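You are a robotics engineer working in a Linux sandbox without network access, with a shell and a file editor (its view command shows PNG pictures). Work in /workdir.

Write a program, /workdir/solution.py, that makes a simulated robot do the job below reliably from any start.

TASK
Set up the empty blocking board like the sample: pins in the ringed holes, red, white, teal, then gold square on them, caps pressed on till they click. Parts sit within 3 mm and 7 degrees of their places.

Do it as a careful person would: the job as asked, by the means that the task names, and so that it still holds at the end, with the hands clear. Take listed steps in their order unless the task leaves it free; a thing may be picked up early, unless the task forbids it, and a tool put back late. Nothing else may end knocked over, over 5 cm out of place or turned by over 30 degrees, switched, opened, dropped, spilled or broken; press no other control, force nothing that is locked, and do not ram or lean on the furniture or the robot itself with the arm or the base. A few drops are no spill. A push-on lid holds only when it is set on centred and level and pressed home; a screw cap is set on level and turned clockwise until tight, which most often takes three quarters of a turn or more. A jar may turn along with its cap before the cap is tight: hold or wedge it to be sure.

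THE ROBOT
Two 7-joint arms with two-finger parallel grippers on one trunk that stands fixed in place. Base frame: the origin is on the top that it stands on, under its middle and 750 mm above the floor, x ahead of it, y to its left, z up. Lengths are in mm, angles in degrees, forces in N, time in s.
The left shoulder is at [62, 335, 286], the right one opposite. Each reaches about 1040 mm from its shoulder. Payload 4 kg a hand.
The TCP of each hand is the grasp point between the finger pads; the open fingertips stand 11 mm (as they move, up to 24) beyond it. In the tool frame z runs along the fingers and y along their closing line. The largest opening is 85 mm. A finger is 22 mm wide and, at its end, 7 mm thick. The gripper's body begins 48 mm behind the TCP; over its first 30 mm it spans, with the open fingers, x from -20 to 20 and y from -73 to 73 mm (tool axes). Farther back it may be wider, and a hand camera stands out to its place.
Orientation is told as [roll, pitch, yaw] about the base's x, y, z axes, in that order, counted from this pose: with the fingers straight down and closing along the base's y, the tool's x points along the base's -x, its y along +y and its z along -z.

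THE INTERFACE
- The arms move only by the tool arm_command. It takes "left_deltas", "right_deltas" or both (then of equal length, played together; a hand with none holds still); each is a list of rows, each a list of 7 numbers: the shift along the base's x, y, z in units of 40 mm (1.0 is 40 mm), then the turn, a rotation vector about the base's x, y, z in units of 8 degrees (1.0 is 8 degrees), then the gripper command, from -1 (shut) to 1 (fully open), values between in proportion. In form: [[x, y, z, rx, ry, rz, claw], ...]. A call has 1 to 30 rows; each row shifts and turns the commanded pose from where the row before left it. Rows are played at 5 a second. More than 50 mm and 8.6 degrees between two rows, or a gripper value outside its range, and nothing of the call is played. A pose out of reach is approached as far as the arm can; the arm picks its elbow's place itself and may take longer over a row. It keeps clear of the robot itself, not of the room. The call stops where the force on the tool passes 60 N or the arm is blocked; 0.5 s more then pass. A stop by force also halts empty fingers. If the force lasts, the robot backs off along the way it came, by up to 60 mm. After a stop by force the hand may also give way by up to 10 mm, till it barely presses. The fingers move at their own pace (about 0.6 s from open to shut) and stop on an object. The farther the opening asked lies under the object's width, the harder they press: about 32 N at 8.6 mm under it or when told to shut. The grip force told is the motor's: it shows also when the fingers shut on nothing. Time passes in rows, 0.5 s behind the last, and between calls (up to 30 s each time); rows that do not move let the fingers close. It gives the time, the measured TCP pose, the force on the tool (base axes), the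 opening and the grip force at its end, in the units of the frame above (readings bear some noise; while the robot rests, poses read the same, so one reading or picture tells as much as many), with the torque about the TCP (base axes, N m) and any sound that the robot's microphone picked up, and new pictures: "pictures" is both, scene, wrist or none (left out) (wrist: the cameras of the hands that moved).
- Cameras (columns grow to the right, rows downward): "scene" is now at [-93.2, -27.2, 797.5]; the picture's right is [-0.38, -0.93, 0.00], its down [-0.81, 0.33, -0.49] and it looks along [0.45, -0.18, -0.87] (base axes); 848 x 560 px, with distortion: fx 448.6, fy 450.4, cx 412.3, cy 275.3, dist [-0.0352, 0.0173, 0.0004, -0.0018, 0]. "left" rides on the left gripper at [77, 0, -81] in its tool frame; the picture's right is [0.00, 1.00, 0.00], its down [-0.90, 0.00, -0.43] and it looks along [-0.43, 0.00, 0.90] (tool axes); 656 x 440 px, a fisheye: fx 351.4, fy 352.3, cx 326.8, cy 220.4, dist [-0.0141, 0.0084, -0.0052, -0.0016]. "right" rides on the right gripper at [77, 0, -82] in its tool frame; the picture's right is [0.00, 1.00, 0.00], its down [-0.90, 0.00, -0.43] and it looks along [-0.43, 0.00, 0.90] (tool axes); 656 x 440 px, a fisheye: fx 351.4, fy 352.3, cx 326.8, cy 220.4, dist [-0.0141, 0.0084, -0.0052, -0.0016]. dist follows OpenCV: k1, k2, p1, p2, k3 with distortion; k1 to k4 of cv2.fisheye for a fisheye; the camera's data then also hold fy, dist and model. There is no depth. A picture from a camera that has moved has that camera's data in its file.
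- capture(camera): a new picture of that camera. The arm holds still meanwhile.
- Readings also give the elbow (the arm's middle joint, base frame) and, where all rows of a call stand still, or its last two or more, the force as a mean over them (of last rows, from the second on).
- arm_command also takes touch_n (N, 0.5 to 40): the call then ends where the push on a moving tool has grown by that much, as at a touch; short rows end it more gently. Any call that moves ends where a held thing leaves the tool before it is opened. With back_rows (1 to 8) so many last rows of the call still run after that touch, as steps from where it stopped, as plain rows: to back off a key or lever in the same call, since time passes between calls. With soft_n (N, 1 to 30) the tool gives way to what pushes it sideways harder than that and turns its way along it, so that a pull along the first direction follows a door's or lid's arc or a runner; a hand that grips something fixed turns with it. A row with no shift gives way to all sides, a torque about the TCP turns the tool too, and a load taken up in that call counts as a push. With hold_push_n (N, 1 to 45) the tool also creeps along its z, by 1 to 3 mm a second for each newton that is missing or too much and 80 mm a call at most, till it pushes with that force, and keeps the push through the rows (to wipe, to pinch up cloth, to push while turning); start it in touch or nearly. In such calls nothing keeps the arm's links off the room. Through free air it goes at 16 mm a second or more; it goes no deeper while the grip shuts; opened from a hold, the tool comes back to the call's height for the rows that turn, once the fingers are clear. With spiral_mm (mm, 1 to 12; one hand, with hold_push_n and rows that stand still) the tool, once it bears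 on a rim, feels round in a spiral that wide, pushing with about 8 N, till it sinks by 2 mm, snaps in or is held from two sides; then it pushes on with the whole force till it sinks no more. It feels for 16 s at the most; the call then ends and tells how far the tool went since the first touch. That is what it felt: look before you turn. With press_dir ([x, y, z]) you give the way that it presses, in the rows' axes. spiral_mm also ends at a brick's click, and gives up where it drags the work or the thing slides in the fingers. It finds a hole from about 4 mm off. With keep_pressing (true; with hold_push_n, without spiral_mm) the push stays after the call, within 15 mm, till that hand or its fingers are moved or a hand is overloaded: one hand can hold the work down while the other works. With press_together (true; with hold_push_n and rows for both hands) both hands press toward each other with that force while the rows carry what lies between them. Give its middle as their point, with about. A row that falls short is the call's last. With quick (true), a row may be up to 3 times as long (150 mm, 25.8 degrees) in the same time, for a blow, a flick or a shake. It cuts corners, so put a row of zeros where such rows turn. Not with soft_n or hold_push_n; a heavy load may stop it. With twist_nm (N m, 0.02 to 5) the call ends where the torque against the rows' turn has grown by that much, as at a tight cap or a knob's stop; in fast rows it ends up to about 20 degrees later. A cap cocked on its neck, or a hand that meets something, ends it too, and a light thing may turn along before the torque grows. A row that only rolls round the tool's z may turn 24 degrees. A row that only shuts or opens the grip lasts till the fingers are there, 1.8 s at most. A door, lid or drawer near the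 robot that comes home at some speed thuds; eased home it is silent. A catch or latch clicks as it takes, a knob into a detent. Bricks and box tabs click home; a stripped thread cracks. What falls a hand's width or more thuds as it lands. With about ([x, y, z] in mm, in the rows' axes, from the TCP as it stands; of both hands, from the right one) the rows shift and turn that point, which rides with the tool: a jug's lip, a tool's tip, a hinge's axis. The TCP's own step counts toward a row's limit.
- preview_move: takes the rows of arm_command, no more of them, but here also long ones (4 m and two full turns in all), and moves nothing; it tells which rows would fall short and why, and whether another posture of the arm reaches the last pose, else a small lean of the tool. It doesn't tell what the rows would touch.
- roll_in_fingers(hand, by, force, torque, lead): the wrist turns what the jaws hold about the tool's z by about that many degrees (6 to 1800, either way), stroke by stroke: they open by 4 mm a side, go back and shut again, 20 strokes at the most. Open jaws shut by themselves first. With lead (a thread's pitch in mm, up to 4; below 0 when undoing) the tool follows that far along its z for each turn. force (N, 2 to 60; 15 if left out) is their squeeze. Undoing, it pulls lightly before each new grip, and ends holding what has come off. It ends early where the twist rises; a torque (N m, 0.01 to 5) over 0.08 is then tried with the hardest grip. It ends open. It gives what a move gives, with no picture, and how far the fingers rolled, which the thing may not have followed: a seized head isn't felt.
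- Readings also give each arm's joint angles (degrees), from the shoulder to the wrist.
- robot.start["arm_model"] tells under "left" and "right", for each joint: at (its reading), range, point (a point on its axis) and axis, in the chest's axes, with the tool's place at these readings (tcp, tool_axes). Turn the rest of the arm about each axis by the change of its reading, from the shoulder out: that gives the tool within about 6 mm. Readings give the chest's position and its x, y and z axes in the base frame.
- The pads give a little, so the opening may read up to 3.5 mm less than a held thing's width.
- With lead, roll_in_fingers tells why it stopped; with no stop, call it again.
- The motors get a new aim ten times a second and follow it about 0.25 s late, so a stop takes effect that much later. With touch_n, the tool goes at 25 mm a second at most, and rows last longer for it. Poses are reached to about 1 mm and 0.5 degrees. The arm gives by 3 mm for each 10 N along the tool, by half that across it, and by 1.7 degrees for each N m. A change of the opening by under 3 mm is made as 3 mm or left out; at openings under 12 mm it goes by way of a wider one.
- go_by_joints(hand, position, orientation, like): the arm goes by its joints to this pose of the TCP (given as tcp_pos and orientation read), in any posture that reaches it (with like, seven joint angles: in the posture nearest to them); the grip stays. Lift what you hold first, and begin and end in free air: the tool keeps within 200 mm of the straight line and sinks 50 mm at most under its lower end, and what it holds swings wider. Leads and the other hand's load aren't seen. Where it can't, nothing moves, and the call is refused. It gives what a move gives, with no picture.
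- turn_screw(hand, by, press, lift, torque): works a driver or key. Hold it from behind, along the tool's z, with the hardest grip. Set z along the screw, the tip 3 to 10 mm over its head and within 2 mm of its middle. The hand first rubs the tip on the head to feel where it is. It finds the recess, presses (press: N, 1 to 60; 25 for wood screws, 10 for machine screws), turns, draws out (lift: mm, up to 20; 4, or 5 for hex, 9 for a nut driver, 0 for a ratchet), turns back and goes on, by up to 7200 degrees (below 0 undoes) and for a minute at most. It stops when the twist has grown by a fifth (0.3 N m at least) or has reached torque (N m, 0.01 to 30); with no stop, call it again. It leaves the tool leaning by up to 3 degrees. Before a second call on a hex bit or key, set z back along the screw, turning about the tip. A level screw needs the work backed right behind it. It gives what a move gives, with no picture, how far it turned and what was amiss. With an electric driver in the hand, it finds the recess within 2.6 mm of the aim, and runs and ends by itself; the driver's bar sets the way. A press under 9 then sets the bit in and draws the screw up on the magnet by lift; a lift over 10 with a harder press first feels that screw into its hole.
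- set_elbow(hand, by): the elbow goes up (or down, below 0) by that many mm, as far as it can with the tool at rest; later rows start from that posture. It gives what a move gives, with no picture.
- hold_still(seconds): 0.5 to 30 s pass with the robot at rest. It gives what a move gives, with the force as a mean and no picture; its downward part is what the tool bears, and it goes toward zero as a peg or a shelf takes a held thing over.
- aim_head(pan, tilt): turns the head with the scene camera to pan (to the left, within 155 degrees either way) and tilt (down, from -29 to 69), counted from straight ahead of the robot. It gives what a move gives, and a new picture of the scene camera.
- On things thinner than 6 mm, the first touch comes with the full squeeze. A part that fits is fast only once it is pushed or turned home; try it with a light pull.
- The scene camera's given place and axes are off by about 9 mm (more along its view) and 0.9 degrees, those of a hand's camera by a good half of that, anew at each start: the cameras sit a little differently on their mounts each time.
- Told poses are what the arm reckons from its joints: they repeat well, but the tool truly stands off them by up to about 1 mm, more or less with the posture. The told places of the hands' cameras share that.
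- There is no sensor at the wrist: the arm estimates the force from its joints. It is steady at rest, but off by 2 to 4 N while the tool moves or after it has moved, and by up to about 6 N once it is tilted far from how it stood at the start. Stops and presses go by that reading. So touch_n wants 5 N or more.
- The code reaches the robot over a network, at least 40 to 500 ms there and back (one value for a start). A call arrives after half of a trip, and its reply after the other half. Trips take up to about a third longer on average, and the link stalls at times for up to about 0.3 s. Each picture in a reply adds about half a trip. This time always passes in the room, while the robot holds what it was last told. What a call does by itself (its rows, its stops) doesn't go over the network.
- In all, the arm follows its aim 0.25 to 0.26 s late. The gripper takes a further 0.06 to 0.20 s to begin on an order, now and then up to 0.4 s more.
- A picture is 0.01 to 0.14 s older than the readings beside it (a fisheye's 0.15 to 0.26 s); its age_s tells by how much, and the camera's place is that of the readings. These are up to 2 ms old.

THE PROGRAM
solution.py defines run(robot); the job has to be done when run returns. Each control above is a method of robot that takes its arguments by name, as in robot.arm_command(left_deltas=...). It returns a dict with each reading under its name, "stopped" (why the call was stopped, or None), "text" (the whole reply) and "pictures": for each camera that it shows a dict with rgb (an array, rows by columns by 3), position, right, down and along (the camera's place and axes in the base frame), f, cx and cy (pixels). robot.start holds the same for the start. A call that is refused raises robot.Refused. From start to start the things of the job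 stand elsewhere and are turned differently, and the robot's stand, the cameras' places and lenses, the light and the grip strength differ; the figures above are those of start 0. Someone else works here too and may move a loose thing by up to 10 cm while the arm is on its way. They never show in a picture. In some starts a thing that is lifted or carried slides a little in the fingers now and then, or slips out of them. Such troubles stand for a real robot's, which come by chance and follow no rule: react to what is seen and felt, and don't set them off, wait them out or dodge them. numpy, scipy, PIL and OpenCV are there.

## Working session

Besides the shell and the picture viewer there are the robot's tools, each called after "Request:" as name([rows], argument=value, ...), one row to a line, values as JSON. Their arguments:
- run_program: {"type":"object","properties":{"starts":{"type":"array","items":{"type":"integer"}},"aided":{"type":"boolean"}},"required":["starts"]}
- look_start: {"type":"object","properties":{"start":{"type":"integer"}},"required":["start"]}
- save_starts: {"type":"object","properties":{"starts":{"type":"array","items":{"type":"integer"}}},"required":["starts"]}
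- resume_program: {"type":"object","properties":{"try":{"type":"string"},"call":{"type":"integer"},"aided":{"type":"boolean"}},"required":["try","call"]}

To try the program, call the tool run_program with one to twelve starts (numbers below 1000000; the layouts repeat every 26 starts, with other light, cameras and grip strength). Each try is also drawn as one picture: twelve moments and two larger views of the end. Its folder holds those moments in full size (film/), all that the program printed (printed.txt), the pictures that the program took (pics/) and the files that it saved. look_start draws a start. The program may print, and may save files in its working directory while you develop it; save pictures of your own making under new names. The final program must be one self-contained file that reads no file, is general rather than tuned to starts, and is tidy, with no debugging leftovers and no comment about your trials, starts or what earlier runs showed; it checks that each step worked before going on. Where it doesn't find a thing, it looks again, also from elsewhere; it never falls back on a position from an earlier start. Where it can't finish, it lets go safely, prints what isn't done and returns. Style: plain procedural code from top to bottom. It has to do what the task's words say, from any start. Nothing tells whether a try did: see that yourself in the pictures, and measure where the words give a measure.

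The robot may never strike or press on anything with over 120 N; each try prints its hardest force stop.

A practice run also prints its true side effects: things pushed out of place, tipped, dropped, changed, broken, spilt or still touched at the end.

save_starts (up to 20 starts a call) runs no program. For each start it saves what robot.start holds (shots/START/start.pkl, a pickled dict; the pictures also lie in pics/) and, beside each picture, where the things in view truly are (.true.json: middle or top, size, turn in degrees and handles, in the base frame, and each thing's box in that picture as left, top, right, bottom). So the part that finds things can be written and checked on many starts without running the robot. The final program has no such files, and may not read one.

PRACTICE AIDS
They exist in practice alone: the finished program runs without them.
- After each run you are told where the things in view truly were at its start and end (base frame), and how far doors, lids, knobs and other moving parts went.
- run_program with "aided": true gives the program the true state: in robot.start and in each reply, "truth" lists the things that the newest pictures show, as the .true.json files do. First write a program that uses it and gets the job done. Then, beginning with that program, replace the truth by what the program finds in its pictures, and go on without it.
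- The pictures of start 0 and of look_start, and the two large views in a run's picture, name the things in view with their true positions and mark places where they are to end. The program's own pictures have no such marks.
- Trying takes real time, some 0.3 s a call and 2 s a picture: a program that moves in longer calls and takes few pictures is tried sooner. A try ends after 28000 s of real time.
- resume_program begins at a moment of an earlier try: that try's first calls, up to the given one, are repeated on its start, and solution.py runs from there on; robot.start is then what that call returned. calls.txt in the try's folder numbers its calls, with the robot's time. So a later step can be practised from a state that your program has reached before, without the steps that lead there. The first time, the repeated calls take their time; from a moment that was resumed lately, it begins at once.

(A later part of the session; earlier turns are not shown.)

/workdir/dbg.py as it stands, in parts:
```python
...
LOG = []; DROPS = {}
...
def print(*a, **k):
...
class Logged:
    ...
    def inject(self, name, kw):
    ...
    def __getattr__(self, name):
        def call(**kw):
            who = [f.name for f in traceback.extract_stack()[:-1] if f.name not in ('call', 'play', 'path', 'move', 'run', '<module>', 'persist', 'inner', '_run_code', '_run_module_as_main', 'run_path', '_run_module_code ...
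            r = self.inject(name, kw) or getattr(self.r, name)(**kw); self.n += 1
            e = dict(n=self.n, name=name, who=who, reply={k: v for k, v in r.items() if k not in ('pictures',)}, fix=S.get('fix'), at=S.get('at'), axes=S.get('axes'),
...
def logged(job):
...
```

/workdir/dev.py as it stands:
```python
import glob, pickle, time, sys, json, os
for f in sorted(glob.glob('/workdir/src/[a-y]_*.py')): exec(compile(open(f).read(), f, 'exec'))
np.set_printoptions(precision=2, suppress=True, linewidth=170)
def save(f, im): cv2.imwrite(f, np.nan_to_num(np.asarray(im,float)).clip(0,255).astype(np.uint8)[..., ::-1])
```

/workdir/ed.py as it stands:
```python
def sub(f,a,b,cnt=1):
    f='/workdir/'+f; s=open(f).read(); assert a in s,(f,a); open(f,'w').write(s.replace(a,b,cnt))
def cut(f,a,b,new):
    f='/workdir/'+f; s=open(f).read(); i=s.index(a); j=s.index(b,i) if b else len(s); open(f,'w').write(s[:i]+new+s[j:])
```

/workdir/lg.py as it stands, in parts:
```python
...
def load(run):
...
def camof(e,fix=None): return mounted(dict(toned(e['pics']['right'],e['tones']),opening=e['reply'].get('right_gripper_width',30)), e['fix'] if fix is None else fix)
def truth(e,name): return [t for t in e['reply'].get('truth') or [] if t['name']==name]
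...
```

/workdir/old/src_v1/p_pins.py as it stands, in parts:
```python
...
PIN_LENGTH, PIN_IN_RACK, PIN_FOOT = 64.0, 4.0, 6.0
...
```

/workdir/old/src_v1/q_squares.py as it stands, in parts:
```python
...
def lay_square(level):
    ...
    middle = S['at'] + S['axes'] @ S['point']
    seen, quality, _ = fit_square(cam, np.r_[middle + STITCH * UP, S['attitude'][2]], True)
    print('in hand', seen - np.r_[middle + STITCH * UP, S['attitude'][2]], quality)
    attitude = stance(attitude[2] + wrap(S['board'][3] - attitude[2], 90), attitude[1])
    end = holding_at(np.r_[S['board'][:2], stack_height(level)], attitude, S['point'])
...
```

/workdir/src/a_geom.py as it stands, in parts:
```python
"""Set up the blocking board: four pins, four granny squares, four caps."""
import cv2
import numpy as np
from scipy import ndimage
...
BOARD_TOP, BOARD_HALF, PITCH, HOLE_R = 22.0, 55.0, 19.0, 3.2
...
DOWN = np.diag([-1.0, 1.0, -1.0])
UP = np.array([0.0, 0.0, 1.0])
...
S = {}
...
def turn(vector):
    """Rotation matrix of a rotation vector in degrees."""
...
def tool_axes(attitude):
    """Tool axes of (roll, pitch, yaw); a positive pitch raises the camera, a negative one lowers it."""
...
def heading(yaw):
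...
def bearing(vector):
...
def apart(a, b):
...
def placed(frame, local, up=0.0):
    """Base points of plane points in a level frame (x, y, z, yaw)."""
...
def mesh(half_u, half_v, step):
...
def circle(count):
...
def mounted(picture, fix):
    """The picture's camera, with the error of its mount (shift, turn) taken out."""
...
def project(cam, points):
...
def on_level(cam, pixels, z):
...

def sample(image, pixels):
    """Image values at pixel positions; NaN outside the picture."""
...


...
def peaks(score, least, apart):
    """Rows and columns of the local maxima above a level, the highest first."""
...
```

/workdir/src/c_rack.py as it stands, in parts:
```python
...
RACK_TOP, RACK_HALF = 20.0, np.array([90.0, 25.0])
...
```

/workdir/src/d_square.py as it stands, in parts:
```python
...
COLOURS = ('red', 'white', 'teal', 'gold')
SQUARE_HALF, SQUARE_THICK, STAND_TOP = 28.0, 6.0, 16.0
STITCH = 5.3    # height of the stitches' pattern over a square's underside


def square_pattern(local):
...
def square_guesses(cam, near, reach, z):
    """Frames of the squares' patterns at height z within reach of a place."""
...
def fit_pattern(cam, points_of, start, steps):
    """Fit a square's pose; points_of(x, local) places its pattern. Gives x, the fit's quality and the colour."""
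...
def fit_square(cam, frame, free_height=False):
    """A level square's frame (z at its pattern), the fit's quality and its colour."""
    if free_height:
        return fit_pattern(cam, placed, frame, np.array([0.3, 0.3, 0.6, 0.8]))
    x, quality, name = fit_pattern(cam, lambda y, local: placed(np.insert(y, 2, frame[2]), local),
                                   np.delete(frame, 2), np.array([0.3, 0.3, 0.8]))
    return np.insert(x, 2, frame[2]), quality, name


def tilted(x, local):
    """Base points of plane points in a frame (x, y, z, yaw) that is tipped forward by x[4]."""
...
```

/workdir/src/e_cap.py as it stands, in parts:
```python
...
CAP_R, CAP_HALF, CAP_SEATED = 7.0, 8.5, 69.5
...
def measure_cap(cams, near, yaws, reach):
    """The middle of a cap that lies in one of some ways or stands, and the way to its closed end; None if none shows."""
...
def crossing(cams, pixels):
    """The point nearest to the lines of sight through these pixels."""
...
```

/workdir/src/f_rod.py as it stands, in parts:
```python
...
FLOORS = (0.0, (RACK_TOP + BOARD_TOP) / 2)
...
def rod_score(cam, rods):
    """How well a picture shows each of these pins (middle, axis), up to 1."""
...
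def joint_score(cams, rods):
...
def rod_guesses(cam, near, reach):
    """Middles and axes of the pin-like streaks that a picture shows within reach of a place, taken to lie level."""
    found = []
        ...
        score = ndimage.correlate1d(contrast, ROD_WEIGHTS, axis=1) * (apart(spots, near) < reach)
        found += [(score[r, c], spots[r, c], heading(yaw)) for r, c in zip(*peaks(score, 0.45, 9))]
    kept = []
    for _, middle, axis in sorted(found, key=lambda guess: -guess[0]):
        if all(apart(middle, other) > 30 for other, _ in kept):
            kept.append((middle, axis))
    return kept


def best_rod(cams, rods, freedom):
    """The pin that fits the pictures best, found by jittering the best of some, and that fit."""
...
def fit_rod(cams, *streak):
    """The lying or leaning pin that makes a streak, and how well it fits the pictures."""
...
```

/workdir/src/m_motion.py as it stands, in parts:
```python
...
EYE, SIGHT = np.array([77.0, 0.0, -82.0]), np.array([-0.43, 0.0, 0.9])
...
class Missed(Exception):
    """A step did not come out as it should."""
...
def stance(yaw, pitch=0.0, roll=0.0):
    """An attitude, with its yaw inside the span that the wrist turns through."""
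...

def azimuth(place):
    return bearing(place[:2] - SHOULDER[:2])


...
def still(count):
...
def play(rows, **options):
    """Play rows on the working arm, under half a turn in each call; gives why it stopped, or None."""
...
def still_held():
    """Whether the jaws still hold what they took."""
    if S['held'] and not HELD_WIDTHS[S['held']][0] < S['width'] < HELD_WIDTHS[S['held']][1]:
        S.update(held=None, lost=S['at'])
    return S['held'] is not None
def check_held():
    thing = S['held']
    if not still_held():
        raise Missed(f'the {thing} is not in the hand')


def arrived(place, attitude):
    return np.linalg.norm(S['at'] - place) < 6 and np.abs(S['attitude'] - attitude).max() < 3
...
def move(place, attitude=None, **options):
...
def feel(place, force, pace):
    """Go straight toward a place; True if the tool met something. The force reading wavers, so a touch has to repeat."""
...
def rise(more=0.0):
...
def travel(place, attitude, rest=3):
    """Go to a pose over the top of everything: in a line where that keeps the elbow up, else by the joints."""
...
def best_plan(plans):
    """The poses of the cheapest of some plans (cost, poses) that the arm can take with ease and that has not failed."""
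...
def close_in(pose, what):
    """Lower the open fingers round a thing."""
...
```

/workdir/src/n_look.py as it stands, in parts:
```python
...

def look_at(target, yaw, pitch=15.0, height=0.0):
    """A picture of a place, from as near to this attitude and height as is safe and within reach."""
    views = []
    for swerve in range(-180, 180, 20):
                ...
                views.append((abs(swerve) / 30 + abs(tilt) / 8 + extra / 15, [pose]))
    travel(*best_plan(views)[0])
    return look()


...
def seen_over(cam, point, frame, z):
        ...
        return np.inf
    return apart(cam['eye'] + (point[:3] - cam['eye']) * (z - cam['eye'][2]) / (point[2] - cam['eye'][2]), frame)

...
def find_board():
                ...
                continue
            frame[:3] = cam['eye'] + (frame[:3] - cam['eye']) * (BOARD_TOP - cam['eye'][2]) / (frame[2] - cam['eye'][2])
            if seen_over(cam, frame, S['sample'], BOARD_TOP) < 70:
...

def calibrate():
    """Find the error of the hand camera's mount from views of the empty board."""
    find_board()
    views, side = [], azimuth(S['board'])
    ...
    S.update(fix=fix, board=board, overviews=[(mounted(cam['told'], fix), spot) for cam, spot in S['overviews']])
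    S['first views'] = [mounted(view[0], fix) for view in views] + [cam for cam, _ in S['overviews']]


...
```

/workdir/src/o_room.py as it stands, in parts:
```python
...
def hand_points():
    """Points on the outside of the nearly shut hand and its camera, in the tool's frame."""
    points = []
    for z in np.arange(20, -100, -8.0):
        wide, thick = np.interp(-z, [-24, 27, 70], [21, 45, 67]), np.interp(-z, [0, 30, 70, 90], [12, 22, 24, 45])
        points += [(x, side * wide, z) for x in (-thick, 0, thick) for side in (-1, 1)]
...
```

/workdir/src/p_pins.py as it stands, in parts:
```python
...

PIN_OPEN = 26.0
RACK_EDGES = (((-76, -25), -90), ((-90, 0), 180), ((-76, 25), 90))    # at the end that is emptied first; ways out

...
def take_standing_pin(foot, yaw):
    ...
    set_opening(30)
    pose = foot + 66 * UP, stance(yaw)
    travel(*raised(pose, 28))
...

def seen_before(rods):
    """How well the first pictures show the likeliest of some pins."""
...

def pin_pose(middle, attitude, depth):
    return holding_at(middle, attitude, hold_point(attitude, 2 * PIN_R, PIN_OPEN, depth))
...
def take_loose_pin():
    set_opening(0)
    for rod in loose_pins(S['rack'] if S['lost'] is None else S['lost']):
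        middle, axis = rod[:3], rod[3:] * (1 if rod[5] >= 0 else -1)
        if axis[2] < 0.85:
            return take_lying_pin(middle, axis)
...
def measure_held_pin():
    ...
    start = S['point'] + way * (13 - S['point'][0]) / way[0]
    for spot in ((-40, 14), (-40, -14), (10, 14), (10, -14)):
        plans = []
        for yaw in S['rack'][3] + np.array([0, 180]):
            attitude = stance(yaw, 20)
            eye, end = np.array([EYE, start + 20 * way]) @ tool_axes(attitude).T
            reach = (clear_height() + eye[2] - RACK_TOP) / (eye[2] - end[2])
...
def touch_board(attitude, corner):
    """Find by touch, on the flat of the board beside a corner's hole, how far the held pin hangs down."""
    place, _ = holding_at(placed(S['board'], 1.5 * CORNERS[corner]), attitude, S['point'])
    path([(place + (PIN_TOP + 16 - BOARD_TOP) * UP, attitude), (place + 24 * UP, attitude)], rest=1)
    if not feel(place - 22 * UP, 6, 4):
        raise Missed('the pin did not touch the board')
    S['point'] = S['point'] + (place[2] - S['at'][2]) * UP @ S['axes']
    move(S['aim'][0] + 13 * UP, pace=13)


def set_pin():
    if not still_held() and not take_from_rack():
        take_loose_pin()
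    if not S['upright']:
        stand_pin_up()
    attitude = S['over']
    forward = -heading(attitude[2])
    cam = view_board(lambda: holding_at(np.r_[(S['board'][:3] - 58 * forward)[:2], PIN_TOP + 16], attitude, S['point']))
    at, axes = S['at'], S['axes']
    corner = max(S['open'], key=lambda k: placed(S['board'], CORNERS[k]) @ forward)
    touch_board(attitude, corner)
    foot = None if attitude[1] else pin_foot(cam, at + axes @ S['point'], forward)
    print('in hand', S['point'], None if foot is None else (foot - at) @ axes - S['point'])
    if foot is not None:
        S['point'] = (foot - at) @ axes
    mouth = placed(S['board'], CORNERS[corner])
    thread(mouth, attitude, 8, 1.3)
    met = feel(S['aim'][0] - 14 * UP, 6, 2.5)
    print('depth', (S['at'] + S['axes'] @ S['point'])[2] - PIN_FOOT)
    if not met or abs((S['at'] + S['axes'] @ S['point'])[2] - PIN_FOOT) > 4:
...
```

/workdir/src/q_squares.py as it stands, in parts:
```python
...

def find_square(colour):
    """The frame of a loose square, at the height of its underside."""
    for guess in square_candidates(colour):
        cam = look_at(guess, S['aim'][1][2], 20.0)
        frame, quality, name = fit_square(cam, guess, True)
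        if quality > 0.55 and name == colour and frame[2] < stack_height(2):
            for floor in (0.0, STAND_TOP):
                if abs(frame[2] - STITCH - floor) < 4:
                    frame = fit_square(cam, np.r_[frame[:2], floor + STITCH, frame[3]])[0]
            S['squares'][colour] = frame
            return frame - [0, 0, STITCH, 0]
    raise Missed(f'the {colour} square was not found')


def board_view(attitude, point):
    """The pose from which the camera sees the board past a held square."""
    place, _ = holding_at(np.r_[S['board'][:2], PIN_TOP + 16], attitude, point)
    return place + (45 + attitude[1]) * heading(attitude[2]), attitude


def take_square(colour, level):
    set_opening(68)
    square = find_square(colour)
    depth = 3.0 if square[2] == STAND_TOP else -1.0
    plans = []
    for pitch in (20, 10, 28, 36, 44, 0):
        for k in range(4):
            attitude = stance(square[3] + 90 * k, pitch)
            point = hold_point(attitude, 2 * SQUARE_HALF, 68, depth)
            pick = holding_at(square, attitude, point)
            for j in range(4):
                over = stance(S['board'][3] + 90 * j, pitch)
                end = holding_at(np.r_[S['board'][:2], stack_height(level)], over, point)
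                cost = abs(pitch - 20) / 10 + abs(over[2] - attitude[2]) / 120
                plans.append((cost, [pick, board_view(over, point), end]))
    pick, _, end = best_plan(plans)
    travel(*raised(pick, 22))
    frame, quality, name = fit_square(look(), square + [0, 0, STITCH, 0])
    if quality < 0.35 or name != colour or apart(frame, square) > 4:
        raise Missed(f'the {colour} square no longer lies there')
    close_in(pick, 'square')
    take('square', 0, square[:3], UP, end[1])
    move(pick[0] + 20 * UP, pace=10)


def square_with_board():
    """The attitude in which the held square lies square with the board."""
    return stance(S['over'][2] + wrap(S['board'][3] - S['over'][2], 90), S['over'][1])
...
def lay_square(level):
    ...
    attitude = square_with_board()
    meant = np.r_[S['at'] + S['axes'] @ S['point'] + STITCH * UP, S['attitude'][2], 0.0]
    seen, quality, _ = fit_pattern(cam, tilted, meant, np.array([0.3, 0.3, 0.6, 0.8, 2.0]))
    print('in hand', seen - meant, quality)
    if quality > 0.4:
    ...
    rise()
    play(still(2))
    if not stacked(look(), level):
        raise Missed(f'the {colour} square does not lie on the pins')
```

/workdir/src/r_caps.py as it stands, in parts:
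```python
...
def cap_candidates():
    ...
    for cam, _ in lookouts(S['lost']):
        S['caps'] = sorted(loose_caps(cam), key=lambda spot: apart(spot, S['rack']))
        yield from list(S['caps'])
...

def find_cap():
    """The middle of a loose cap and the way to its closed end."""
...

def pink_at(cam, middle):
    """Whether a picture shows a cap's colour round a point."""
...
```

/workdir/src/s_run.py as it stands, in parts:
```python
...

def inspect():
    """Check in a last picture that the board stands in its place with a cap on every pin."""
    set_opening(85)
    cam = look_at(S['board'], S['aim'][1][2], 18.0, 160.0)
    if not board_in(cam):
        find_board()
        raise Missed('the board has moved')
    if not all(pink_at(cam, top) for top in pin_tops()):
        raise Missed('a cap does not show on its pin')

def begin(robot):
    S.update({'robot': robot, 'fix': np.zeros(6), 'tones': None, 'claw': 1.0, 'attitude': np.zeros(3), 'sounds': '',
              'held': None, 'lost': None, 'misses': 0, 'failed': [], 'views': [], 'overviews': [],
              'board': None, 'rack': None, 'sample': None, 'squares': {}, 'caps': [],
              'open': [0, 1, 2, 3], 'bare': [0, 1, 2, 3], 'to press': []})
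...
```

```bash
cd /workdir && cat > p1.py <<'E'
from ed import *
sub('src/a_geom.py','import cv2\n','from itertools import islice\n\nimport cv2\n')
# rod guesses as rods
sub('src/f_rod.py','''        found += [(score[r, c], spots[r, c], heading(yaw)) for r, c in zip(*peaks(score, 0.45, 9))]
    kept = []
    for _, middle, axis in sorted(found, key=lambda guess: -guess[0]):
        if all(apart(middle, other) > 30 for other, _ in kept):
            kept.append((middle, axis))
    return kept
''','''        found += [(score[r, c], np.r_[spots[r, c], heading(yaw)]) for r, c in zip(*peaks(score, 0.45, 9))]
    return np.reshape([rod for _, rod in sorted(found, key=lambda guess: -guess[0])], (-1, 6))
''')
sub('src/f_rod.py','"""Middles and axes of the pin-like streaks that a picture shows within reach of a place, taken to lie level."""',
    '"""The pin-like streaks (middle, axis) that a picture shows within reach of a place, taken to lie level."""')
sub('src/n_look.py','''    S['first views'] = [mounted(view[0], fix) for view in views] + [cam for cam, _ in S['overviews']]
''','''    set_opening(0)
    S['before'] = [cam for cam, _ in islice(lookouts(), 2)]
    S['first views'] = [mounted(view[0], fix) for view in views] + S['before']
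''')
sub('src/n_look.py','"""Find the error of the hand camera\'s mount from views of the empty board."""\n',
    '"""Find the error of the hand camera\'s mount from views of the empty board, and note how the table looks."""\n    set_opening(85)\n')
cut('src/p_pins.py','def seen_before','def pin_pose','''def seen_before(rod):
    """How well the first pictures show a pin there."""
    return max(rod_score(cam, rod[None])[0] for cam in S['first views'])


def slant_views(target, yaws):
    cams = [look_at(target + 28 * heading(yaw), yaw, 0.0) for yaw in yaws]
    S['views'] += cams
    return cams


def standing_near(place):
    """Pins (middle, axis) that may stand near a place, each with its fit."""
    cams = slant_views(np.r_[place[:2], 40], azimuth(place) + np.array([90, 180, 270]))
    fits = []
    for floor in FLOORS:
        spots = placed([place[0], place[1], floor + PIN_LENGTH / 2, 0], mesh(45, 45, 1.5))
        rods = np.concatenate([spots, np.broadcast_to(UP, spots.shape)], -1)
        score = joint_score(cams, rods.reshape(-1, 6)).reshape(spots.shape[:2])
        fits += [best_rod(cams, rod[None], [1, 1, 0, 0.02, 0.02, 0]) for rod in rods[peaks(score, 0.3, 9)][:4]]
    return sorted(fits, key=lambda fit: -fit[1])


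def pin_fits(place):
    """What may be a pin that was lost at a place: its middle and axis, and how well it fits the pictures."""
    examined = []
    for count, (cam, spot) in enumerate(lookouts()):
        streaks, fresh = rod_guesses(cam, spot, 260), []
        for old in S['before'][count:count + 1] if len(streaks) else ():
            streaks = streaks[rod_score(old, streaks) < 0.45 * rod_score(cam, streaks)]
        for streak in streaks:
            if all(apart(streak, other) > 25 for other in examined + fresh):
                fresh.append(streak)
        for streak in sorted(fresh, key=lambda streak: apart(streak, place))[:3]:
            examined.append(streak)
            cams = slant_views(streak[:3], bearing(streak[3:]) + np.array([90, 270])) + [cam]
            rod, quality = fit_rod(cams, cam['eye'], streak[:3], streak[3:])
            # With no earlier picture from the same pose to compare, a streak has to be plainer.
            yield rod, quality - 0.3 * (count >= len(S['before']))
        if count == 0:
            yield from standing_near(place)


def loose_pins(place):
    for rod, quality in pin_fits(place):
        print('rod', rod, quality, seen_before(rod))
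        in_its_place = abs(rod[5]) > 0.85 and apart(rod, standing_pins()).min() < 12
        if quality > max(seen_before(rod) + 0.4, 0.55) and not in_its_place:
            yield rod


''')
sub('src/p_pins.py','''    for spot in ((-40, 14), (-40, -14), (10, 14), (10, -14)):
''','''    camera = (look()['eye'] - S['at']) @ S['axes']
    for spot in ((-45, 11), (-45, -11), (0, 11), (0, -11), (45, 11), (45, -11)):
''')
sub('src/p_pins.py','np.array([EYE, start + 20 * way])','np.array([camera, start + 20 * way])')
sub('src/p_pins.py','''    S['point'] = S['point'] + (place[2] - S['at'][2]) * UP @ S['axes']
    move(S['aim'][0] + 13 * UP, pace=13)
''','''    S['point'] = S['point'] + (place[2] - S['at'][2]) * UP @ S['axes']
    slid = S['point'][2] - PIN_HANG
    if not attitude[1] and slid > 7:
        grip(14)
        move(S['aim'][0] - slid * UP, pace=6, rest=1)
        S['point'][2] -= slid
        grip(0)
        S['lost'] = S['at']
        raise Missed('the pin had slid in the fingers')
    move(S['aim'][0] + 13 * UP, pace=13)


def pin_stands(corner):
    """Whether the shut fingertips meet the top of a pin that is down in a corner's hole."""
    set_opening(0)
    top = pin_tops()[corner] + tip_reach(0) * UP
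    travel(top + 22 * UP, stance(S['aim'][1][2]), rest=2)
    met = feel(top - 6 * UP, 6, 4)
    print('top', met, S['at'][2] - top[2])
    met = met and abs(S['at'][2] - top[2]) < 4
    rise()
    return met
''')
sub('src/p_pins.py','''    """Find by touch, on the flat of the board beside a corner's hole, how far the held pin hangs down."""''',
'''    """Find by touch, on the flat of the board beside a corner's hole, how far the held pin hangs down.

    A pin that has slid far is taken anew while it stands there."""''')
cut('src/p_pins.py',"    print('depth'",None,'''    left = (S['at'] + S['axes'] @ S['point'])[2] - PIN_FOOT
    print('depth', left)
    if not met or not -4 < left < 7:
        raise Missed('the pin did not go to the bottom of its hole')
    release(20)
    rise()
    if (attitude[1] or abs(left) > 2) and not pin_stands(corner):
        S['lost'] = mouth
        raise Missed('the pin does not stand in its hole')
    S['open'].remove(corner)
''')
sub('src/p_pins.py','PIN_OPEN = 26.0\n','PIN_OPEN, PIN_HANG = 26.0, 66.0    # the opening round a lying pin; how far the foot of an upright one lies under the TCP\n')
sub('src/p_pins.py','foot + 66 * UP','foot + PIN_HANG * UP',2)
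E
python p1.py; cat > tsq2.py <<'E'
from lg import *
for d in sorted(glob.glob('runs/020_start*')):
    run=d.split('/')[1]; L=load(run); seen=set()
    for n,e in L.items():
        if 'pics' not in e: continue
        for t in truth(e,'granny square'):
            c=np.round(t['centre']).astype(int).tolist()
            if (t['tilt']>3 or abs(c[2]-19)>1) and c[2]<85 and e['state'].get('held') is None:
                print(run,n,e['who'][-3:-1],np.round(e['at']),c,t['tilt'])
E
python tsq2.py | head -70; python - <<'E'
from lg import *
L=load('020_start401')
e=[e for e in L.values() if 'pics' in e][-1]; print(truth(e,'granny square')[:1])
E
```

```text
020_start401 145 ['views', 'look_at'] [ 300. -336.  221.] [264, -366, 16] 16
020_start401 149 ['views', 'look_at'] [ 256. -399.  114.] [264, -366, 16] 16
020_start401 154 ['views', 'look_at'] [ 304. -368.  115.] [264, -366, 16] 16
020_start401 159 ['views', 'look_at'] [ 268. -405.  115.] [264, -366, 16] 16
020_start401 163 ['find_square', 'look_at'] [ 355. -351.  115.] [264, -366, 16] 16
020_start401 167 ['job', 'take_square'] [ 357. -376.   57.] [264, -366, 16] 16
020_start401 180 ['views', 'look_at'] [ 428. -259.  220.] [264, -366, 16] 16
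020_start401 180 ['views', 'look_at'] [ 428. -259.  220.] [449, -254, 25] 0
020_start401 184 ['views', 'look_at'] [ 414. -249.  115.] [264, -366, 16] 16
020_start401 184 ['views', 'look_at'] [ 414. -249.  115.] [449, -254, 25] 0
020_start401 188 ['views', 'look_at'] [ 454. -253.  115.] [264, -366, 16] 16
020_start401 188 ['views', 'look_at'] [ 454. -253.  115.] [449, -254, 25] 0
020_start401 193 ['views', 'look_at'] [ 450. -259.  115.] [264, -366, 16] 16
020_start401 193 ['views', 'look_at'] [ 450. -259.  115.] [449, -254, 25] 0
020_start401 197 ['find_square', 'look_at'] [ 302. -414.  114.] [264, -366, 16] 16
020_start401 197 ['find_square', 'look_at'] [ 302. -414.  114.] [449, -254, 25] 0
020_start401 201 ['job', 'take_square'] [ 294. -438.   58.] [264, -366, 16] 16
020_start401 201 ['job', 'take_square'] [ 294. -438.   58.] [449, -254, 25] 0
020_start401 210 ['views', 'look_at'] [ 329. -314.  220.] [264, -366, 16] 16
020_start401 210 ['views', 'look_at'] [ 329. -314.  220.] [449, -254, 25] 0
020_start401 210 ['views', 'look_at'] [ 329. -314.  220.] [344, -334, 22] 7
020_start401 214 ['views', 'look_at'] [ 330. -365.  115.] [264, -366, 16] 16
020_start401 214 ['views', 'look_at'] [ 330. -365.  115.] [449, -254, 25] 0
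020_start401 214 ['views', 'look_at'] [ 330. -365.  115.] [344, -334, 22] 7
020_start401 218 ['views', 'look_at'] [ 351. -333.  115.] [264, -366, 16] 16
020_start401 218 ['views', 'look_at'] [ 351. -333.  115.] [449, -254, 25] 0
020_start401 218 ['views', 'look_at'] [ 351. -333.  115.] [344, -334, 22] 7
020_start401 223 ['views', 'look_at'] [ 345. -340.  115.] [264, -366, 16] 16
020_start401 223 ['views', 'look_at'] [ 345. -340.  115.] [449, -254, 25] 0
020_start401 223 ['views', 'look_at'] [ 345. -340.  115.] [344, -334, 22] 7
020_start401 227 ['find_square', 'look_at'] [ 289. -287.  115.] [264, -366, 16] 16
020_start401 227 ['find_square', 'look_at'] [ 289. -287.  115.] [449, -254, 25] 0
020_start401 227 ['find_square', 'look_at'] [ 289. -287.  115.] [344, -334, 22] 7
020_start401 231 ['job', 'take_square'] [ 294. -310.   57.] [264, -366, 16] 16
020_start401 231 ['job', 'take_square'] [ 294. -310.   57.] [449, -254, 25] 0
020_start401 231 ['job', 'take_square'] [ 294. -310.   57.] [344, -334, 22] 7
020_start401 239 ['views', 'look_at'] [ 280. -326.  220.] [261, -363, 16] 17
020_start401 239 ['views', 'look_at'] [ 280. -326.  220.] [449, -254, 25] 0
020_start401 239 ['views', 'look_at'] [ 280. -326.  220.] [344, -334, 16] 16
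020_start401 243 ['views', 'look_at'] [ 329. -366.  115.] [261, -363, 16] 17
020_start401 243 ['views', 'look_at'] [ 329. -366.  115.] [449, -254, 25] 0
020_start401 243 ['views', 'look_at'] [ 329. -366.  115.] [344, -334, 16] 16
020_start401 247 ['views', 'look_at'] [ 353. -333.  115.] [261, -363, 16] 17
020_start401 247 ['views', 'look_at'] [ 353. -333.  115.] [449, -254, 25] 0
020_start401 247 ['views', 'look_at'] [ 353. -333.  115.] [344, -334, 16] 16
020_start401 252 ['views', 'look_at'] [ 346. -344.  115.] [261, -363, 16] 17
020_start401 252 ['views', 'look_at'] [ 346. -344.  115.] [449, -254, 25] 0
020_start401 252 ['views', 'look_at'] [ 346. -344.  115.] [344, -334, 16] 16
020_start405 141 ['views', 'look_at'] [ 327. -256.  220.] [315, -283, 25] 0
020_start405 145 ['views', 'look_at'] [ 307. -315.  116.] [315, -283, 25] 0
020_start405 149 ['views', 'look_at'] [ 320. -282.  115.] [315, -283, 25] 0
020_start405 154 ['views', 'look_at'] [ 317. -287.  115.] [315, -283, 25] 0
020_start405 158 ['find_square', 'look_at'] [ 358. -328.  115.] [315, -283, 25] 0
020_start405 163 ['job', 'take_square'] [ 366. -353.   58.] [315, -283, 25] 0
020_start405 172 ['views', 'look_at'] [ 322. -191.  220.] [333, -287, 24] 32
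020_start405 172 ['views', 'look_at'] [ 322. -191.  220.] [349, -220, 17] 21
020_start405 176 ['views', 'look_at'] [ 332. -322.  115.] [333, -287, 24] 32
020_start405 176 ['views', 'look_at'] [ 332. -322.  115.] [349, -220, 17] 21
020_start405 181 ['views', 'look_at'] [ 337. -284.  115.] [333, -287, 24] 32
020_start405 181 ['views', 'look_at'] [ 337. -284.  115.] [349, -220, 17] 21
020_start405 186 ['views', 'look_at'] [ 337. -291.  116.] [333, -287, 24] 32
020_start405 186 ['views', 'look_at'] [ 337. -291.  116.] [349, -220, 17] 21
020_start405 190 ['find_square', 'look_at'] [ 314. -396.  115.] [333, -287, 24] 32
020_start405 190 ['find_square', 'look_at'] [ 314. -396.  115.] [349, -220, 17] 21
020_start405 195 ['job', 'take_square'] [ 314. -422.   57.] [333, -287, 24] 32
020_start405 195 ['job', 'take_square'] [ 314. -422.   57.] [349, -220, 17] 21
020_start405 209 ['views', 'look_at'] [ 377. -163.  220.] [333, -287, 24] 32
020_start405 209 ['views', 'look_at'] [ 377. -163.  220.] [349, -220, 17] 21
020_start405 209 ['views', 'look_at'] [ 377. -163.  220.] [393, -153, 25] 0
020_start405 213 ['views', 'look_at'] [ 381. -186.  115.] [333, -287, 24] 32
[{'name': 'granny square', 'centre': [261.0, -363.0, 16.0], 'size': [56.0, 56.0, 6.0], 'yaw': 43.0, 'tilt': 17, 'foot_top_z': [5.0, 27.0]}]Traceback (most recent call last):
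  File "/workdir/tsq2.py", line 9, in <module>
    print(run,n,e['who'][-3:-1],np.round(e['at']),c,t['tilt'])
    ~~~~~^^^^^^^^^^^^^^^^^^^^^^^^^^^^^^^^^^^^^^^^^^^^^^^^^^^^^
BrokenPipeError: [Errno 32] Broken pipe
```

```bash
cd /workdir && cat > p1.py <<'E'
from ed import *
cut('src/d_square.py','def tilted',None,'''def square_axes(x):
    """The axes of a frame (x, y, z, yaw) that is tipped about its own y by x[4] and about its own x by x[5]."""
    return Rotation.from_euler('xyz', x[:2:-1], degrees=True).as_matrix()


def tipped(x, local):
    return x[:3] + local @ square_axes(x)[:, :2].T


def fit_hanging(cam, frame):
    """The frame of a square that may tip forward in the fingers, and the fit's quality."""
    x, quality, _ = fit_pattern(cam, lambda y, local: tipped(np.r_[y, 0], local), np.r_[frame, 0], POSE_STEPS[:5])
    return x[:4], quality


def fit_leaning(cam, frame):
    """The tipped frame of a square that may lean any way, the fit's quality and its colour."""
    fits = [fit_pattern(cam, tipped, np.r_[frame, tip], POSE_STEPS) for tip in [(0, 0), *(20 * circle(4))]]
    return max(fits, key=lambda fit: fit[1])
''')
sub('src/d_square.py',"underside\n","underside\nPOSE_STEPS = np.array([0.3, 0.3, 0.6, 0.8, 2.0, 2.0])    # for fitting x, y, z, yaw and the two tips\n")
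sub('src/d_square.py',"np.array([0.3, 0.3, 0.6, 0.8]))","POSE_STEPS[:4])")
sub('src/d_square.py',"np.array([0.3, 0.3, 0.8]))","POSE_STEPS[[0, 1, 3]])")
E
python p1.py; cat > tsq2.py <<'E'
from lg import *
for d in sorted(glob.glob('runs/020_start*')):
    run=d.split('/')[1]; L=load(run); seen={}
    for n,e in L.items():
        if 'pics' not in e or 'views' not in e['who']: continue
        for t in truth(e,'granny square'):
            c=np.array(t['centre'])
            if t['tilt']>3 and c[2]<85 and apart(c,e['at'])<70:
                key=tuple(c)
                seen[key]=seen.get(key,0)+1
                if seen[key]>2: continue
                cam=camof(e); t0=time.time()
                gs=[g for z in (STAND_TOP+STITCH,) for g in square_guesses(cam,c,30,z) if apart(g,c)<20]
                if not gs: print(run,n,'no guess',c,t['tilt']); continue
                lv=fit_square(cam,gs[0]); lf=fit_square(cam,gs[0],True)
                x,q,name=fit_leaning(cam,gs[0]); ax=square_axes(x)
                print(run[-3:],n,int(e['at'][2]),'tilt',t['tilt'],'level q %.2f %.2f'%(lv[1],lf[1]),'| q %.2f'%q,name,'err',np.round(x[:3]-2.3*ax[:,2]-c,1),'tilt %.0f'%np.degrees(np.arccos(ax[2,2])),np.round(x[4:]),'%.1fs'%(time.time()-t0))
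E
python tsq2.py
```

```text
401 145 220 tilt 16 level q 0.64 0.66 | q 0.67 red err [-0.6 -0.3  0.4] tilt 22 [22. -3.] 3.1s
401 149 114 tilt 16 level q 0.61 0.70 | q 0.73 red err [-1.2 -0.3 -2.4] tilt 17 [17. -1.] 3.3s
401 210 219 tilt 7 level q 0.84 0.84 | q 0.85 teal err [-0.7  0.2 -1.6] tilt 16 [15. -7.] 3.7s
401 214 115 tilt 7 level q 0.82 0.82 | q 0.82 teal err [-0.6  0.3 -1.3] tilt 8 [ 0. -8.] 2.9s
401 239 220 tilt 17 level q 0.70 0.70 | q 0.72 red err [-1.3 -0.6 -1.3] tilt 27 [26. -8.] 3.7s
401 239 220 tilt 16 level q 0.86 0.86 | q 0.86 teal err [-0.9  0.2  3. ] tilt 21 [ -4. -20.] 3.2s
020_start401 243 no guess [ 261. -363.   16.] 17
401 243 114 tilt 16 level q 0.77 0.83 | q 0.84 teal err [-0.5 -0.5 -1. ] tilt 15 [  0. -15.] 2.6s
405 172 220 tilt 21 level q 0.47 0.69 | q 0.78 white err [ 0.7  0.6 -1.9] tilt 21 [-11.  18.] 3.0s
020_start405 176 no guess [ 333. -287.   24.] 32
405 181 115 tilt 32 level q 0.53 0.60 | q 0.79 red err [ 1.6 -0.  -0. ] tilt 32 [ 30. -10.] 2.7s
405 181 115 tilt 21 level q 0.53 0.64 | q 0.73 white err [ 0.3  0.4 -3.2] tilt 19 [-9. 17.] 3.1s
407 141 219 tilt 27 level q 0.40 0.71 | q 0.84 red err [ 1.1  2.  -4.1] tilt 27 [  1. -27.] 3.1s
020_start407 145 no guess [ 311. -129.   16.] 27
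020_start407 244 no guess [ 296. -211.   17.] 24
020_start407 248 no guess [ 296. -211.   17.] 24
409 142 219 tilt 28 level q 0.46 0.63 | q 0.70 red err [-2.5  0.7 -4.5] tilt 29 [ 3. 28.] 3.9s
020_start409 146 no guess [ 495. -298.   16.] 28
020_start409 174 no guess [ 389. -205.   18.] 31
020_start409 178 no guess [ 389. -205.   18.] 31
020_start410 167 no guess [ 355. -142.   48.] 59
020_start410 171 no guess [ 355. -142.   48.] 59
020_start410 202 no guess [ 355. -142.   47.] 58
020_start410 202 no guess [ 372. -149.   69.] 19
020_start410 206 no guess [ 355. -142.   47.] 58
020_start410 206 no guess [ 372. -149.   69.] 19
```

```bash
cd /workdir && cat > p1.py <<'E'
from ed import *
sub('src/a_geom.py','def sample(image','''def in_line(cam, point, z):
    """Where the line of sight to a point passes height z."""
    return cam['eye'] + (point[:3] - cam['eye']) * (z - cam['eye'][2]) / (point[2] - cam['eye'][2])


def sample(image''')
sub('src/n_look.py',"apart(cam['eye'] + (point[:3] - cam['eye']) * (z - cam['eye'][2]) / (point[2] - cam['eye'][2]), frame)","apart(in_line(cam, point, z), frame)")
sub('src/n_look.py',"cam['eye'] + (frame[:3] - cam['eye']) * (BOARD_TOP - cam['eye'][2]) / (frame[2] - cam['eye'][2])","in_line(cam, frame, BOARD_TOP)")
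cut('src/q_squares.py','def find_square','def board_view','''def find_square(colour):
    """The middle of a loose square's underside, and its axes."""
    for guess in square_candidates(colour):
        cam = look_at(guess, S['aim'][1][2], 20.0)
        frame, quality, name = fit_square(cam, guess, True)
        for floor in (0.0, STAND_TOP):
            if quality > 0.55 and name == colour and abs(frame[2] - STITCH - floor) < 4:
                frame = S['squares'][colour] = fit_square(cam, np.r_[frame[:2], floor + STITCH, frame[3]])[0]
                return np.r_[frame[:2], floor], turn(frame[3] * UP)
    raise Missed(f'the {colour} square was not found')


def leaning_square(cam, near, reach, colour):
    """The tipped frame of the square of a colour that shows near a place, at whatever height; None if none shows."""
    fits = [fit_square(cam, guess, True) for z in (-15, 5, 25, 45, 75)
            for guess in square_guesses(cam, in_line(cam, near, z), reach, z)
            if seen_over(cam, guess, S['sample'], stack_height(3)) > 40]
    fits = [fit for fit in fits if fit[2] == colour]
    if fits:
        frame, quality, name = fit_leaning(cam, max(fits, key=lambda fit: fit[1])[0])
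        print('leaning', frame, quality, name)
        if quality > 0.55 and name == colour:
            return frame
    return None


def find_dropped_square(colour):
    """The middle of the underside, and the axes, of a square that may lie or lean anywhere."""
    for cam, spot in lookouts(S['lost']):
        frame = leaning_square(cam, spot, 150, colour)
        for height in () if frame is None else (0.0, 150.0):
            close = leaning_square(look_at(frame, S['aim'][1][2], 22.0, height), frame, 20, colour)
            if close is not None:
                axes = square_axes(close)
                return close[:3] - STITCH * axes[:, 2], axes
    raise Missed(f'the {colour} square was not found')


''')
E
python p1.py; cat > tsq2.py <<'E'
from lg import *
import dev, builtins
dev.print=lambda *a:None
for d in sorted(glob.glob('runs/020_start*')):
    run=d.split('/')[1]; L=load(run); seen={}
    for n,e in L.items():
        if 'pics' not in e or 'views' not in e['who']: continue
        S['sample']=e['state']['sample']
        for t in truth(e,'granny square'):
            c=np.array(t['centre'])
            if t['tilt']>18 and c[2]<85 and apart(c,e['at'])<110:
                key=tuple(c//3)+(e['at'][2]>200,)
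                seen[key]=seen.get(key,0)+1
                if seen[key]>(1 if key[-1] else 2): continue
                cam=camof(e); t0=time.time(); got=None
                for colour in COLOURS[:3]:
                    x=leaning_square(cam,c,20,colour)
                    if x is not None and apart(x,c)<10: got=x; break
                if got is None: print(run[-3:],n,int(e['at'][2]),'none',c,t['tilt'],project(cam,c)); continue
                ax=square_axes(x)
                print(run[-3:],n,int(e['at'][2]),'tilt',t['tilt'],colour,'err',np.round(x[:3]-2.3*ax[:,2]-c,1),'tilt %.0f'%np.degrees(np.arccos(ax[2,2])),np.round(x[4:]),'%.1fs'%(time.time()-t0))
E
python tsq2.py
```

```text
405 172 220 none [ 333. -287.   24.] 32 [423.88 289.59]
405 172 220 tilt 21 white err [ 0.7  0.6 -1.8] tilt 21 [-11.  18.] 13.2s
405 176 115 tilt 32 red err [ 0.8 -0.2 -1.2] tilt 31 [30. -7.] 5.0s
405 176 115 tilt 21 white err [ 0.4 -0.4 -0.1] tilt 6 [-4.  5.] 10.4s
405 181 115 tilt 32 red err [ 1.6 -0.  -0. ] tilt 31 [ 30. -10.] 5.0s
405 181 115 tilt 21 white err [ 0.3  0.4 -3.1] tilt 19 [-9. 17.] 8.8s
407 141 219 tilt 27 red err [ 1.1  2.  -4. ] tilt 27 [  1. -27.] 5.5s
407 145 114 tilt 27 red err [ 1.1  1.5 -1.2] tilt 27 [ -0. -27.] 5.0s
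407 149 115 tilt 27 red err [ 0.7  1.1 -2.7] tilt 27 [ -0. -27.] 5.9s
407 244 220 none [ 296. -211.   17.] 24 [325.75 308.96]
407 248 115 none [ 296. -211.   17.] 24 [246.94 316.9 ]
407 252 114 none [ 296. -211.   17.] 24 [326.76 315.54]
409 142 219 tilt 28 red err [-2.5  0.7 -4.1] tilt 29 [ 2. 29.] 6.6s
409 146 115 tilt 28 red err [-2.8  0.1 -1.3] tilt 30 [ 2. 30.] 5.0s
409 150 115 tilt 28 red err [-4.2 -0.2 -4.3] tilt 25 [ 1. 25.] 5.6s
409 174 218 tilt 31 white err [-1.3 -0.6 -0.5] tilt 31 [  1. -31.] 8.7s
409 178 115 tilt 31 white err [-0.9 -1.2  0.1] tilt 31 [  1. -31.] 7.6s
409 183 114 none [ 389. -205.   18.] 31 [327.64 217.53]
410 167 220 none [ 355. -142.   48.] 59 [306.94 236.97]
410 171 114 none [ 355. -142.   48.] 59 [325.49 221.65]
410 176 115 tilt 59 white err [ 1.4 -1.   0.2] tilt 58 [58. -0.] 8.3s
410 202 219 none [ 355. -142.   47.] 58 [308.36 237.14]
410 202 219 tilt 19 teal err [ 0.7  0.5 -0.3] tilt 19 [19.  2.] 23.7s
410 206 115 none [ 355. -142.   47.] 58 [317.41 260.22]
410 206 115 tilt 19 teal err [ 0.8 -0.1  0.1] tilt 19 [19.  3.] 18.2s
410 210 115 none [ 355. -142.   47.] 58 [295.19 222.22]
410 210 115 tilt 19 teal err [0.8 0.2 0.1] tilt 17 [17.  2.] 15.3s
```

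```bash
cd /workdir && cat > p1.py <<'E'
from ed import *
sub('src/m_motion.py','def azimuth(place)','''def attitude_of(axes):
    roll, pitch, yaw = Rotation.from_matrix(axes @ DOWN).as_euler('xyz', degrees=True)
    return stance(yaw, pitch, roll)


def azimuth(place)''')
sub('src/m_motion.py',"S.update(held=None, lost=S['at'])","S.update(held=None, lost=S['at'], caps=[])")
sub('src/o_room.py','''    """Points on the outside of the nearly shut hand and its camera, in the tool's frame."""
    points = []
''','''    """Points on the outside of the hand and its camera, in the tool's frame."""
    points, spread = [], max(21.25 * (S['claw'] + 1), 13)
''')
sub('src/o_room.py','np.interp(-z, [-24, 27, 70], [21, 45, 67])','np.interp(-z, [-24, 27, 70], [spread + 8, spread + 32, 67])')
cut('src/q_squares.py','def take_square','def square_with_board','''def take_square(colour, level):
    set_opening(68)
    dropped = colour in S['taken']
    middle, axes = find_dropped_square(colour) if dropped else find_square(colour)
    plans = []
    for pitch in (20, 10, 28, 36, 44, 0):
        point = hold_point(stance(0, pitch), 2 * SQUARE_HALF, 68, 3.0 if middle[2] == STAND_TOP else -1.0)
        for k in range(4):
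            attitude = attitude_of(axes @ tool_axes(stance(90 * k, pitch)))
            for j in range(4):
                over = stance(S['board'][3] + 90 * j, pitch)
                end = holding_at(np.r_[S['board'][:2], stack_height(level)], over, point)
                cost = abs(pitch - 20) / 10 + abs(over[2] - attitude[2]) / 120 + abs(attitude[0]) / 3
                plans.append((cost, [holding_at(middle, attitude, point), board_view(over, point), end]))
    pick, _, end = roomiest(plans) if dropped else best_plan(plans)
    travel(pick[0] + 22 * axes[:, 2], pick[1])
    if not dropped:
        frame, quality, name = fit_square(look(), S['squares'][colour])
        if quality < 0.35 or name != colour or apart(frame, middle) > 4:
            raise Missed(f'the {colour} square no longer lies there')
    close_in(pick, 'square')
    take('square', 0, middle, axes[:, 2], end[1])
    S['taken'].append(colour)
    move(pick[0] + 20 * UP, pace=10)


''')
sub('src/q_squares.py','''    if not still_held():
        take_square(colour, level)
''','''    if not still_held():
        if colour in S['taken'] and stacked(overlook_board(), level):
            return
        take_square(colour, level)
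''')
sub('src/q_squares.py','''STITCH * UP, S['attitude'][2], 0.0]
    seen, quality, _ = fit_pattern(cam, tilted, meant, np.array([0.3, 0.3, 0.6, 0.8, 2.0]))
''','''STITCH * UP, S['attitude'][2]]
    seen, quality = fit_hanging(cam, meant)
''')
sub('src/q_squares.py','''    rise()
    play(still(2))
''','''    S['lost'] = S['at']
    rise()
    play(still(2))
''')
sub('src/n_look.py','def calibrate','''def overlook_board():
    set_opening(85)
    return view_board(lambda: easy_view(S['board'], S['aim'][1][2], 18.0, 150.0))


def calibrate''')
sub('src/n_look.py','''def look_at(target, yaw, pitch=15.0, height=0.0):
    """A picture of a place, from as near to this attitude and height as is safe and within reach."""
''','''def easy_view(target, yaw, pitch, height):
    """The pose for a picture of a place, as near to this attitude and height as is safe and within reach."""
''')
sub('src/n_look.py','''    travel(*best_plan(views)[0])
    return look()
''','''    return best_plan(views)[0]


def look_at(target, yaw, pitch=15.0, height=0.0):
    travel(*easy_view(target, yaw, pitch, height))
    return look()
''')
cut('src/s_run.py','def inspect','def begin','''def inspect():
    """Check in a last picture that there is a cap on every pin."""
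    cam = overlook_board()
    if not all(pink_at(cam, top) for top in pin_tops()):
        raise Missed('a cap does not show on its pin')


''')
sub('src/s_run.py',"'squares': {}, ","'squares': {}, 'taken': [], ")
sub('src/r_caps.py',"key=lambda spot: apart(spot, S['rack']))","key=lambda spot: apart(spot, S['rack'] if S['lost'] is None else S['lost']))")
cut('src/r_caps.py','def find_cap','def pink_at','''def cap_views(guess):
    """Two close pictures of the cap near a guess, and where their lines of sight to it cross; None if none is there."""
    yaw = azimuth(guess) + 180 + np.clip(S['aim'][1][2] - azimuth(guess) - 180, -70, 70)
    cams, pixels = [], []
    for count, (swerve, pitch) in enumerate(((0, 28), (0, 0), (70, 0), (-140, 0))):
        cam = look_at(guess, yaw + swerve, pitch)
        spots, yaw = [spot for spot in loose_caps(cam) if seen_over(cam, spot, guess, guess[2]) < 25], S['aim'][1][2]
        if spots:
            cams.append(cam)
            pixels.append(project(cam, min(spots, key=lambda spot: seen_over(cam, spot, guess, guess[2]))))
            guess = on_level(cam, pixels[-1], guess[2])
        if len(cams) == 2:
            return cams, crossing(cams, pixels)
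        if count and not cams:
            break
    return None


def find_cap():
    """The middle of a loose cap and the way to its closed end."""
    for guess in cap_candidates():
        forget_cap(guess)
        seen = cap_views(guess)
        if seen is None:
            continue
        cams, near = seen
        S['views'] += cams
        for floor in (0.0, RACK_TOP + within(S['board'], near, BOARD_HALF) * (BOARD_TOP - RACK_TOP), stack_height(4)):
            if abs(near[2] - floor - CAP_R) < 9:
                near[2] = floor + CAP_R
        cap = measure_cap(cams, near, range(0, 360, 10), 8)
        if cap is not None:
            S['caps'].insert(0, cap[0])
            return cap
    raise Missed('a loose cap was not found')


''')
sub('dbg.py',"            r = self.inject(name, kw) or","            if LOG and LOG[-1]['reply'].get('time_s', 0) > 1900: raise RuntimeError('too long')\n            r = self.inject(name, kw) or")
E
python p1.py; cat > e8.py <<'E'
plain = run
def job(robot):
    rng = np.random.default_rng(int(abs(robot.start['pictures']['scene']['f']) * 1000))
    DROPS['pin', int(rng.integers(1, 5))] = int(rng.integers(3, 15))
    DROPS['square', int(rng.integers(1, 5))] = int(rng.integers(3, 30))
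    a = int(rng.integers(1, 5))
    DROPS['cap', a] = int(rng.integers(3, 35))
    DROPS['cap', a + int(rng.integers(2, 6))] = int(rng.integers(3, 35))
    plain(robot)
run = logged(job)
E
./mk.sh e8.py; python -c "import solution"; grep -n "tilted\|inspect" src/*
```

```text
src/s_run.py:58:def inspect():
src/s_run.py:81:    steps += [('the last check', inspect)]
```

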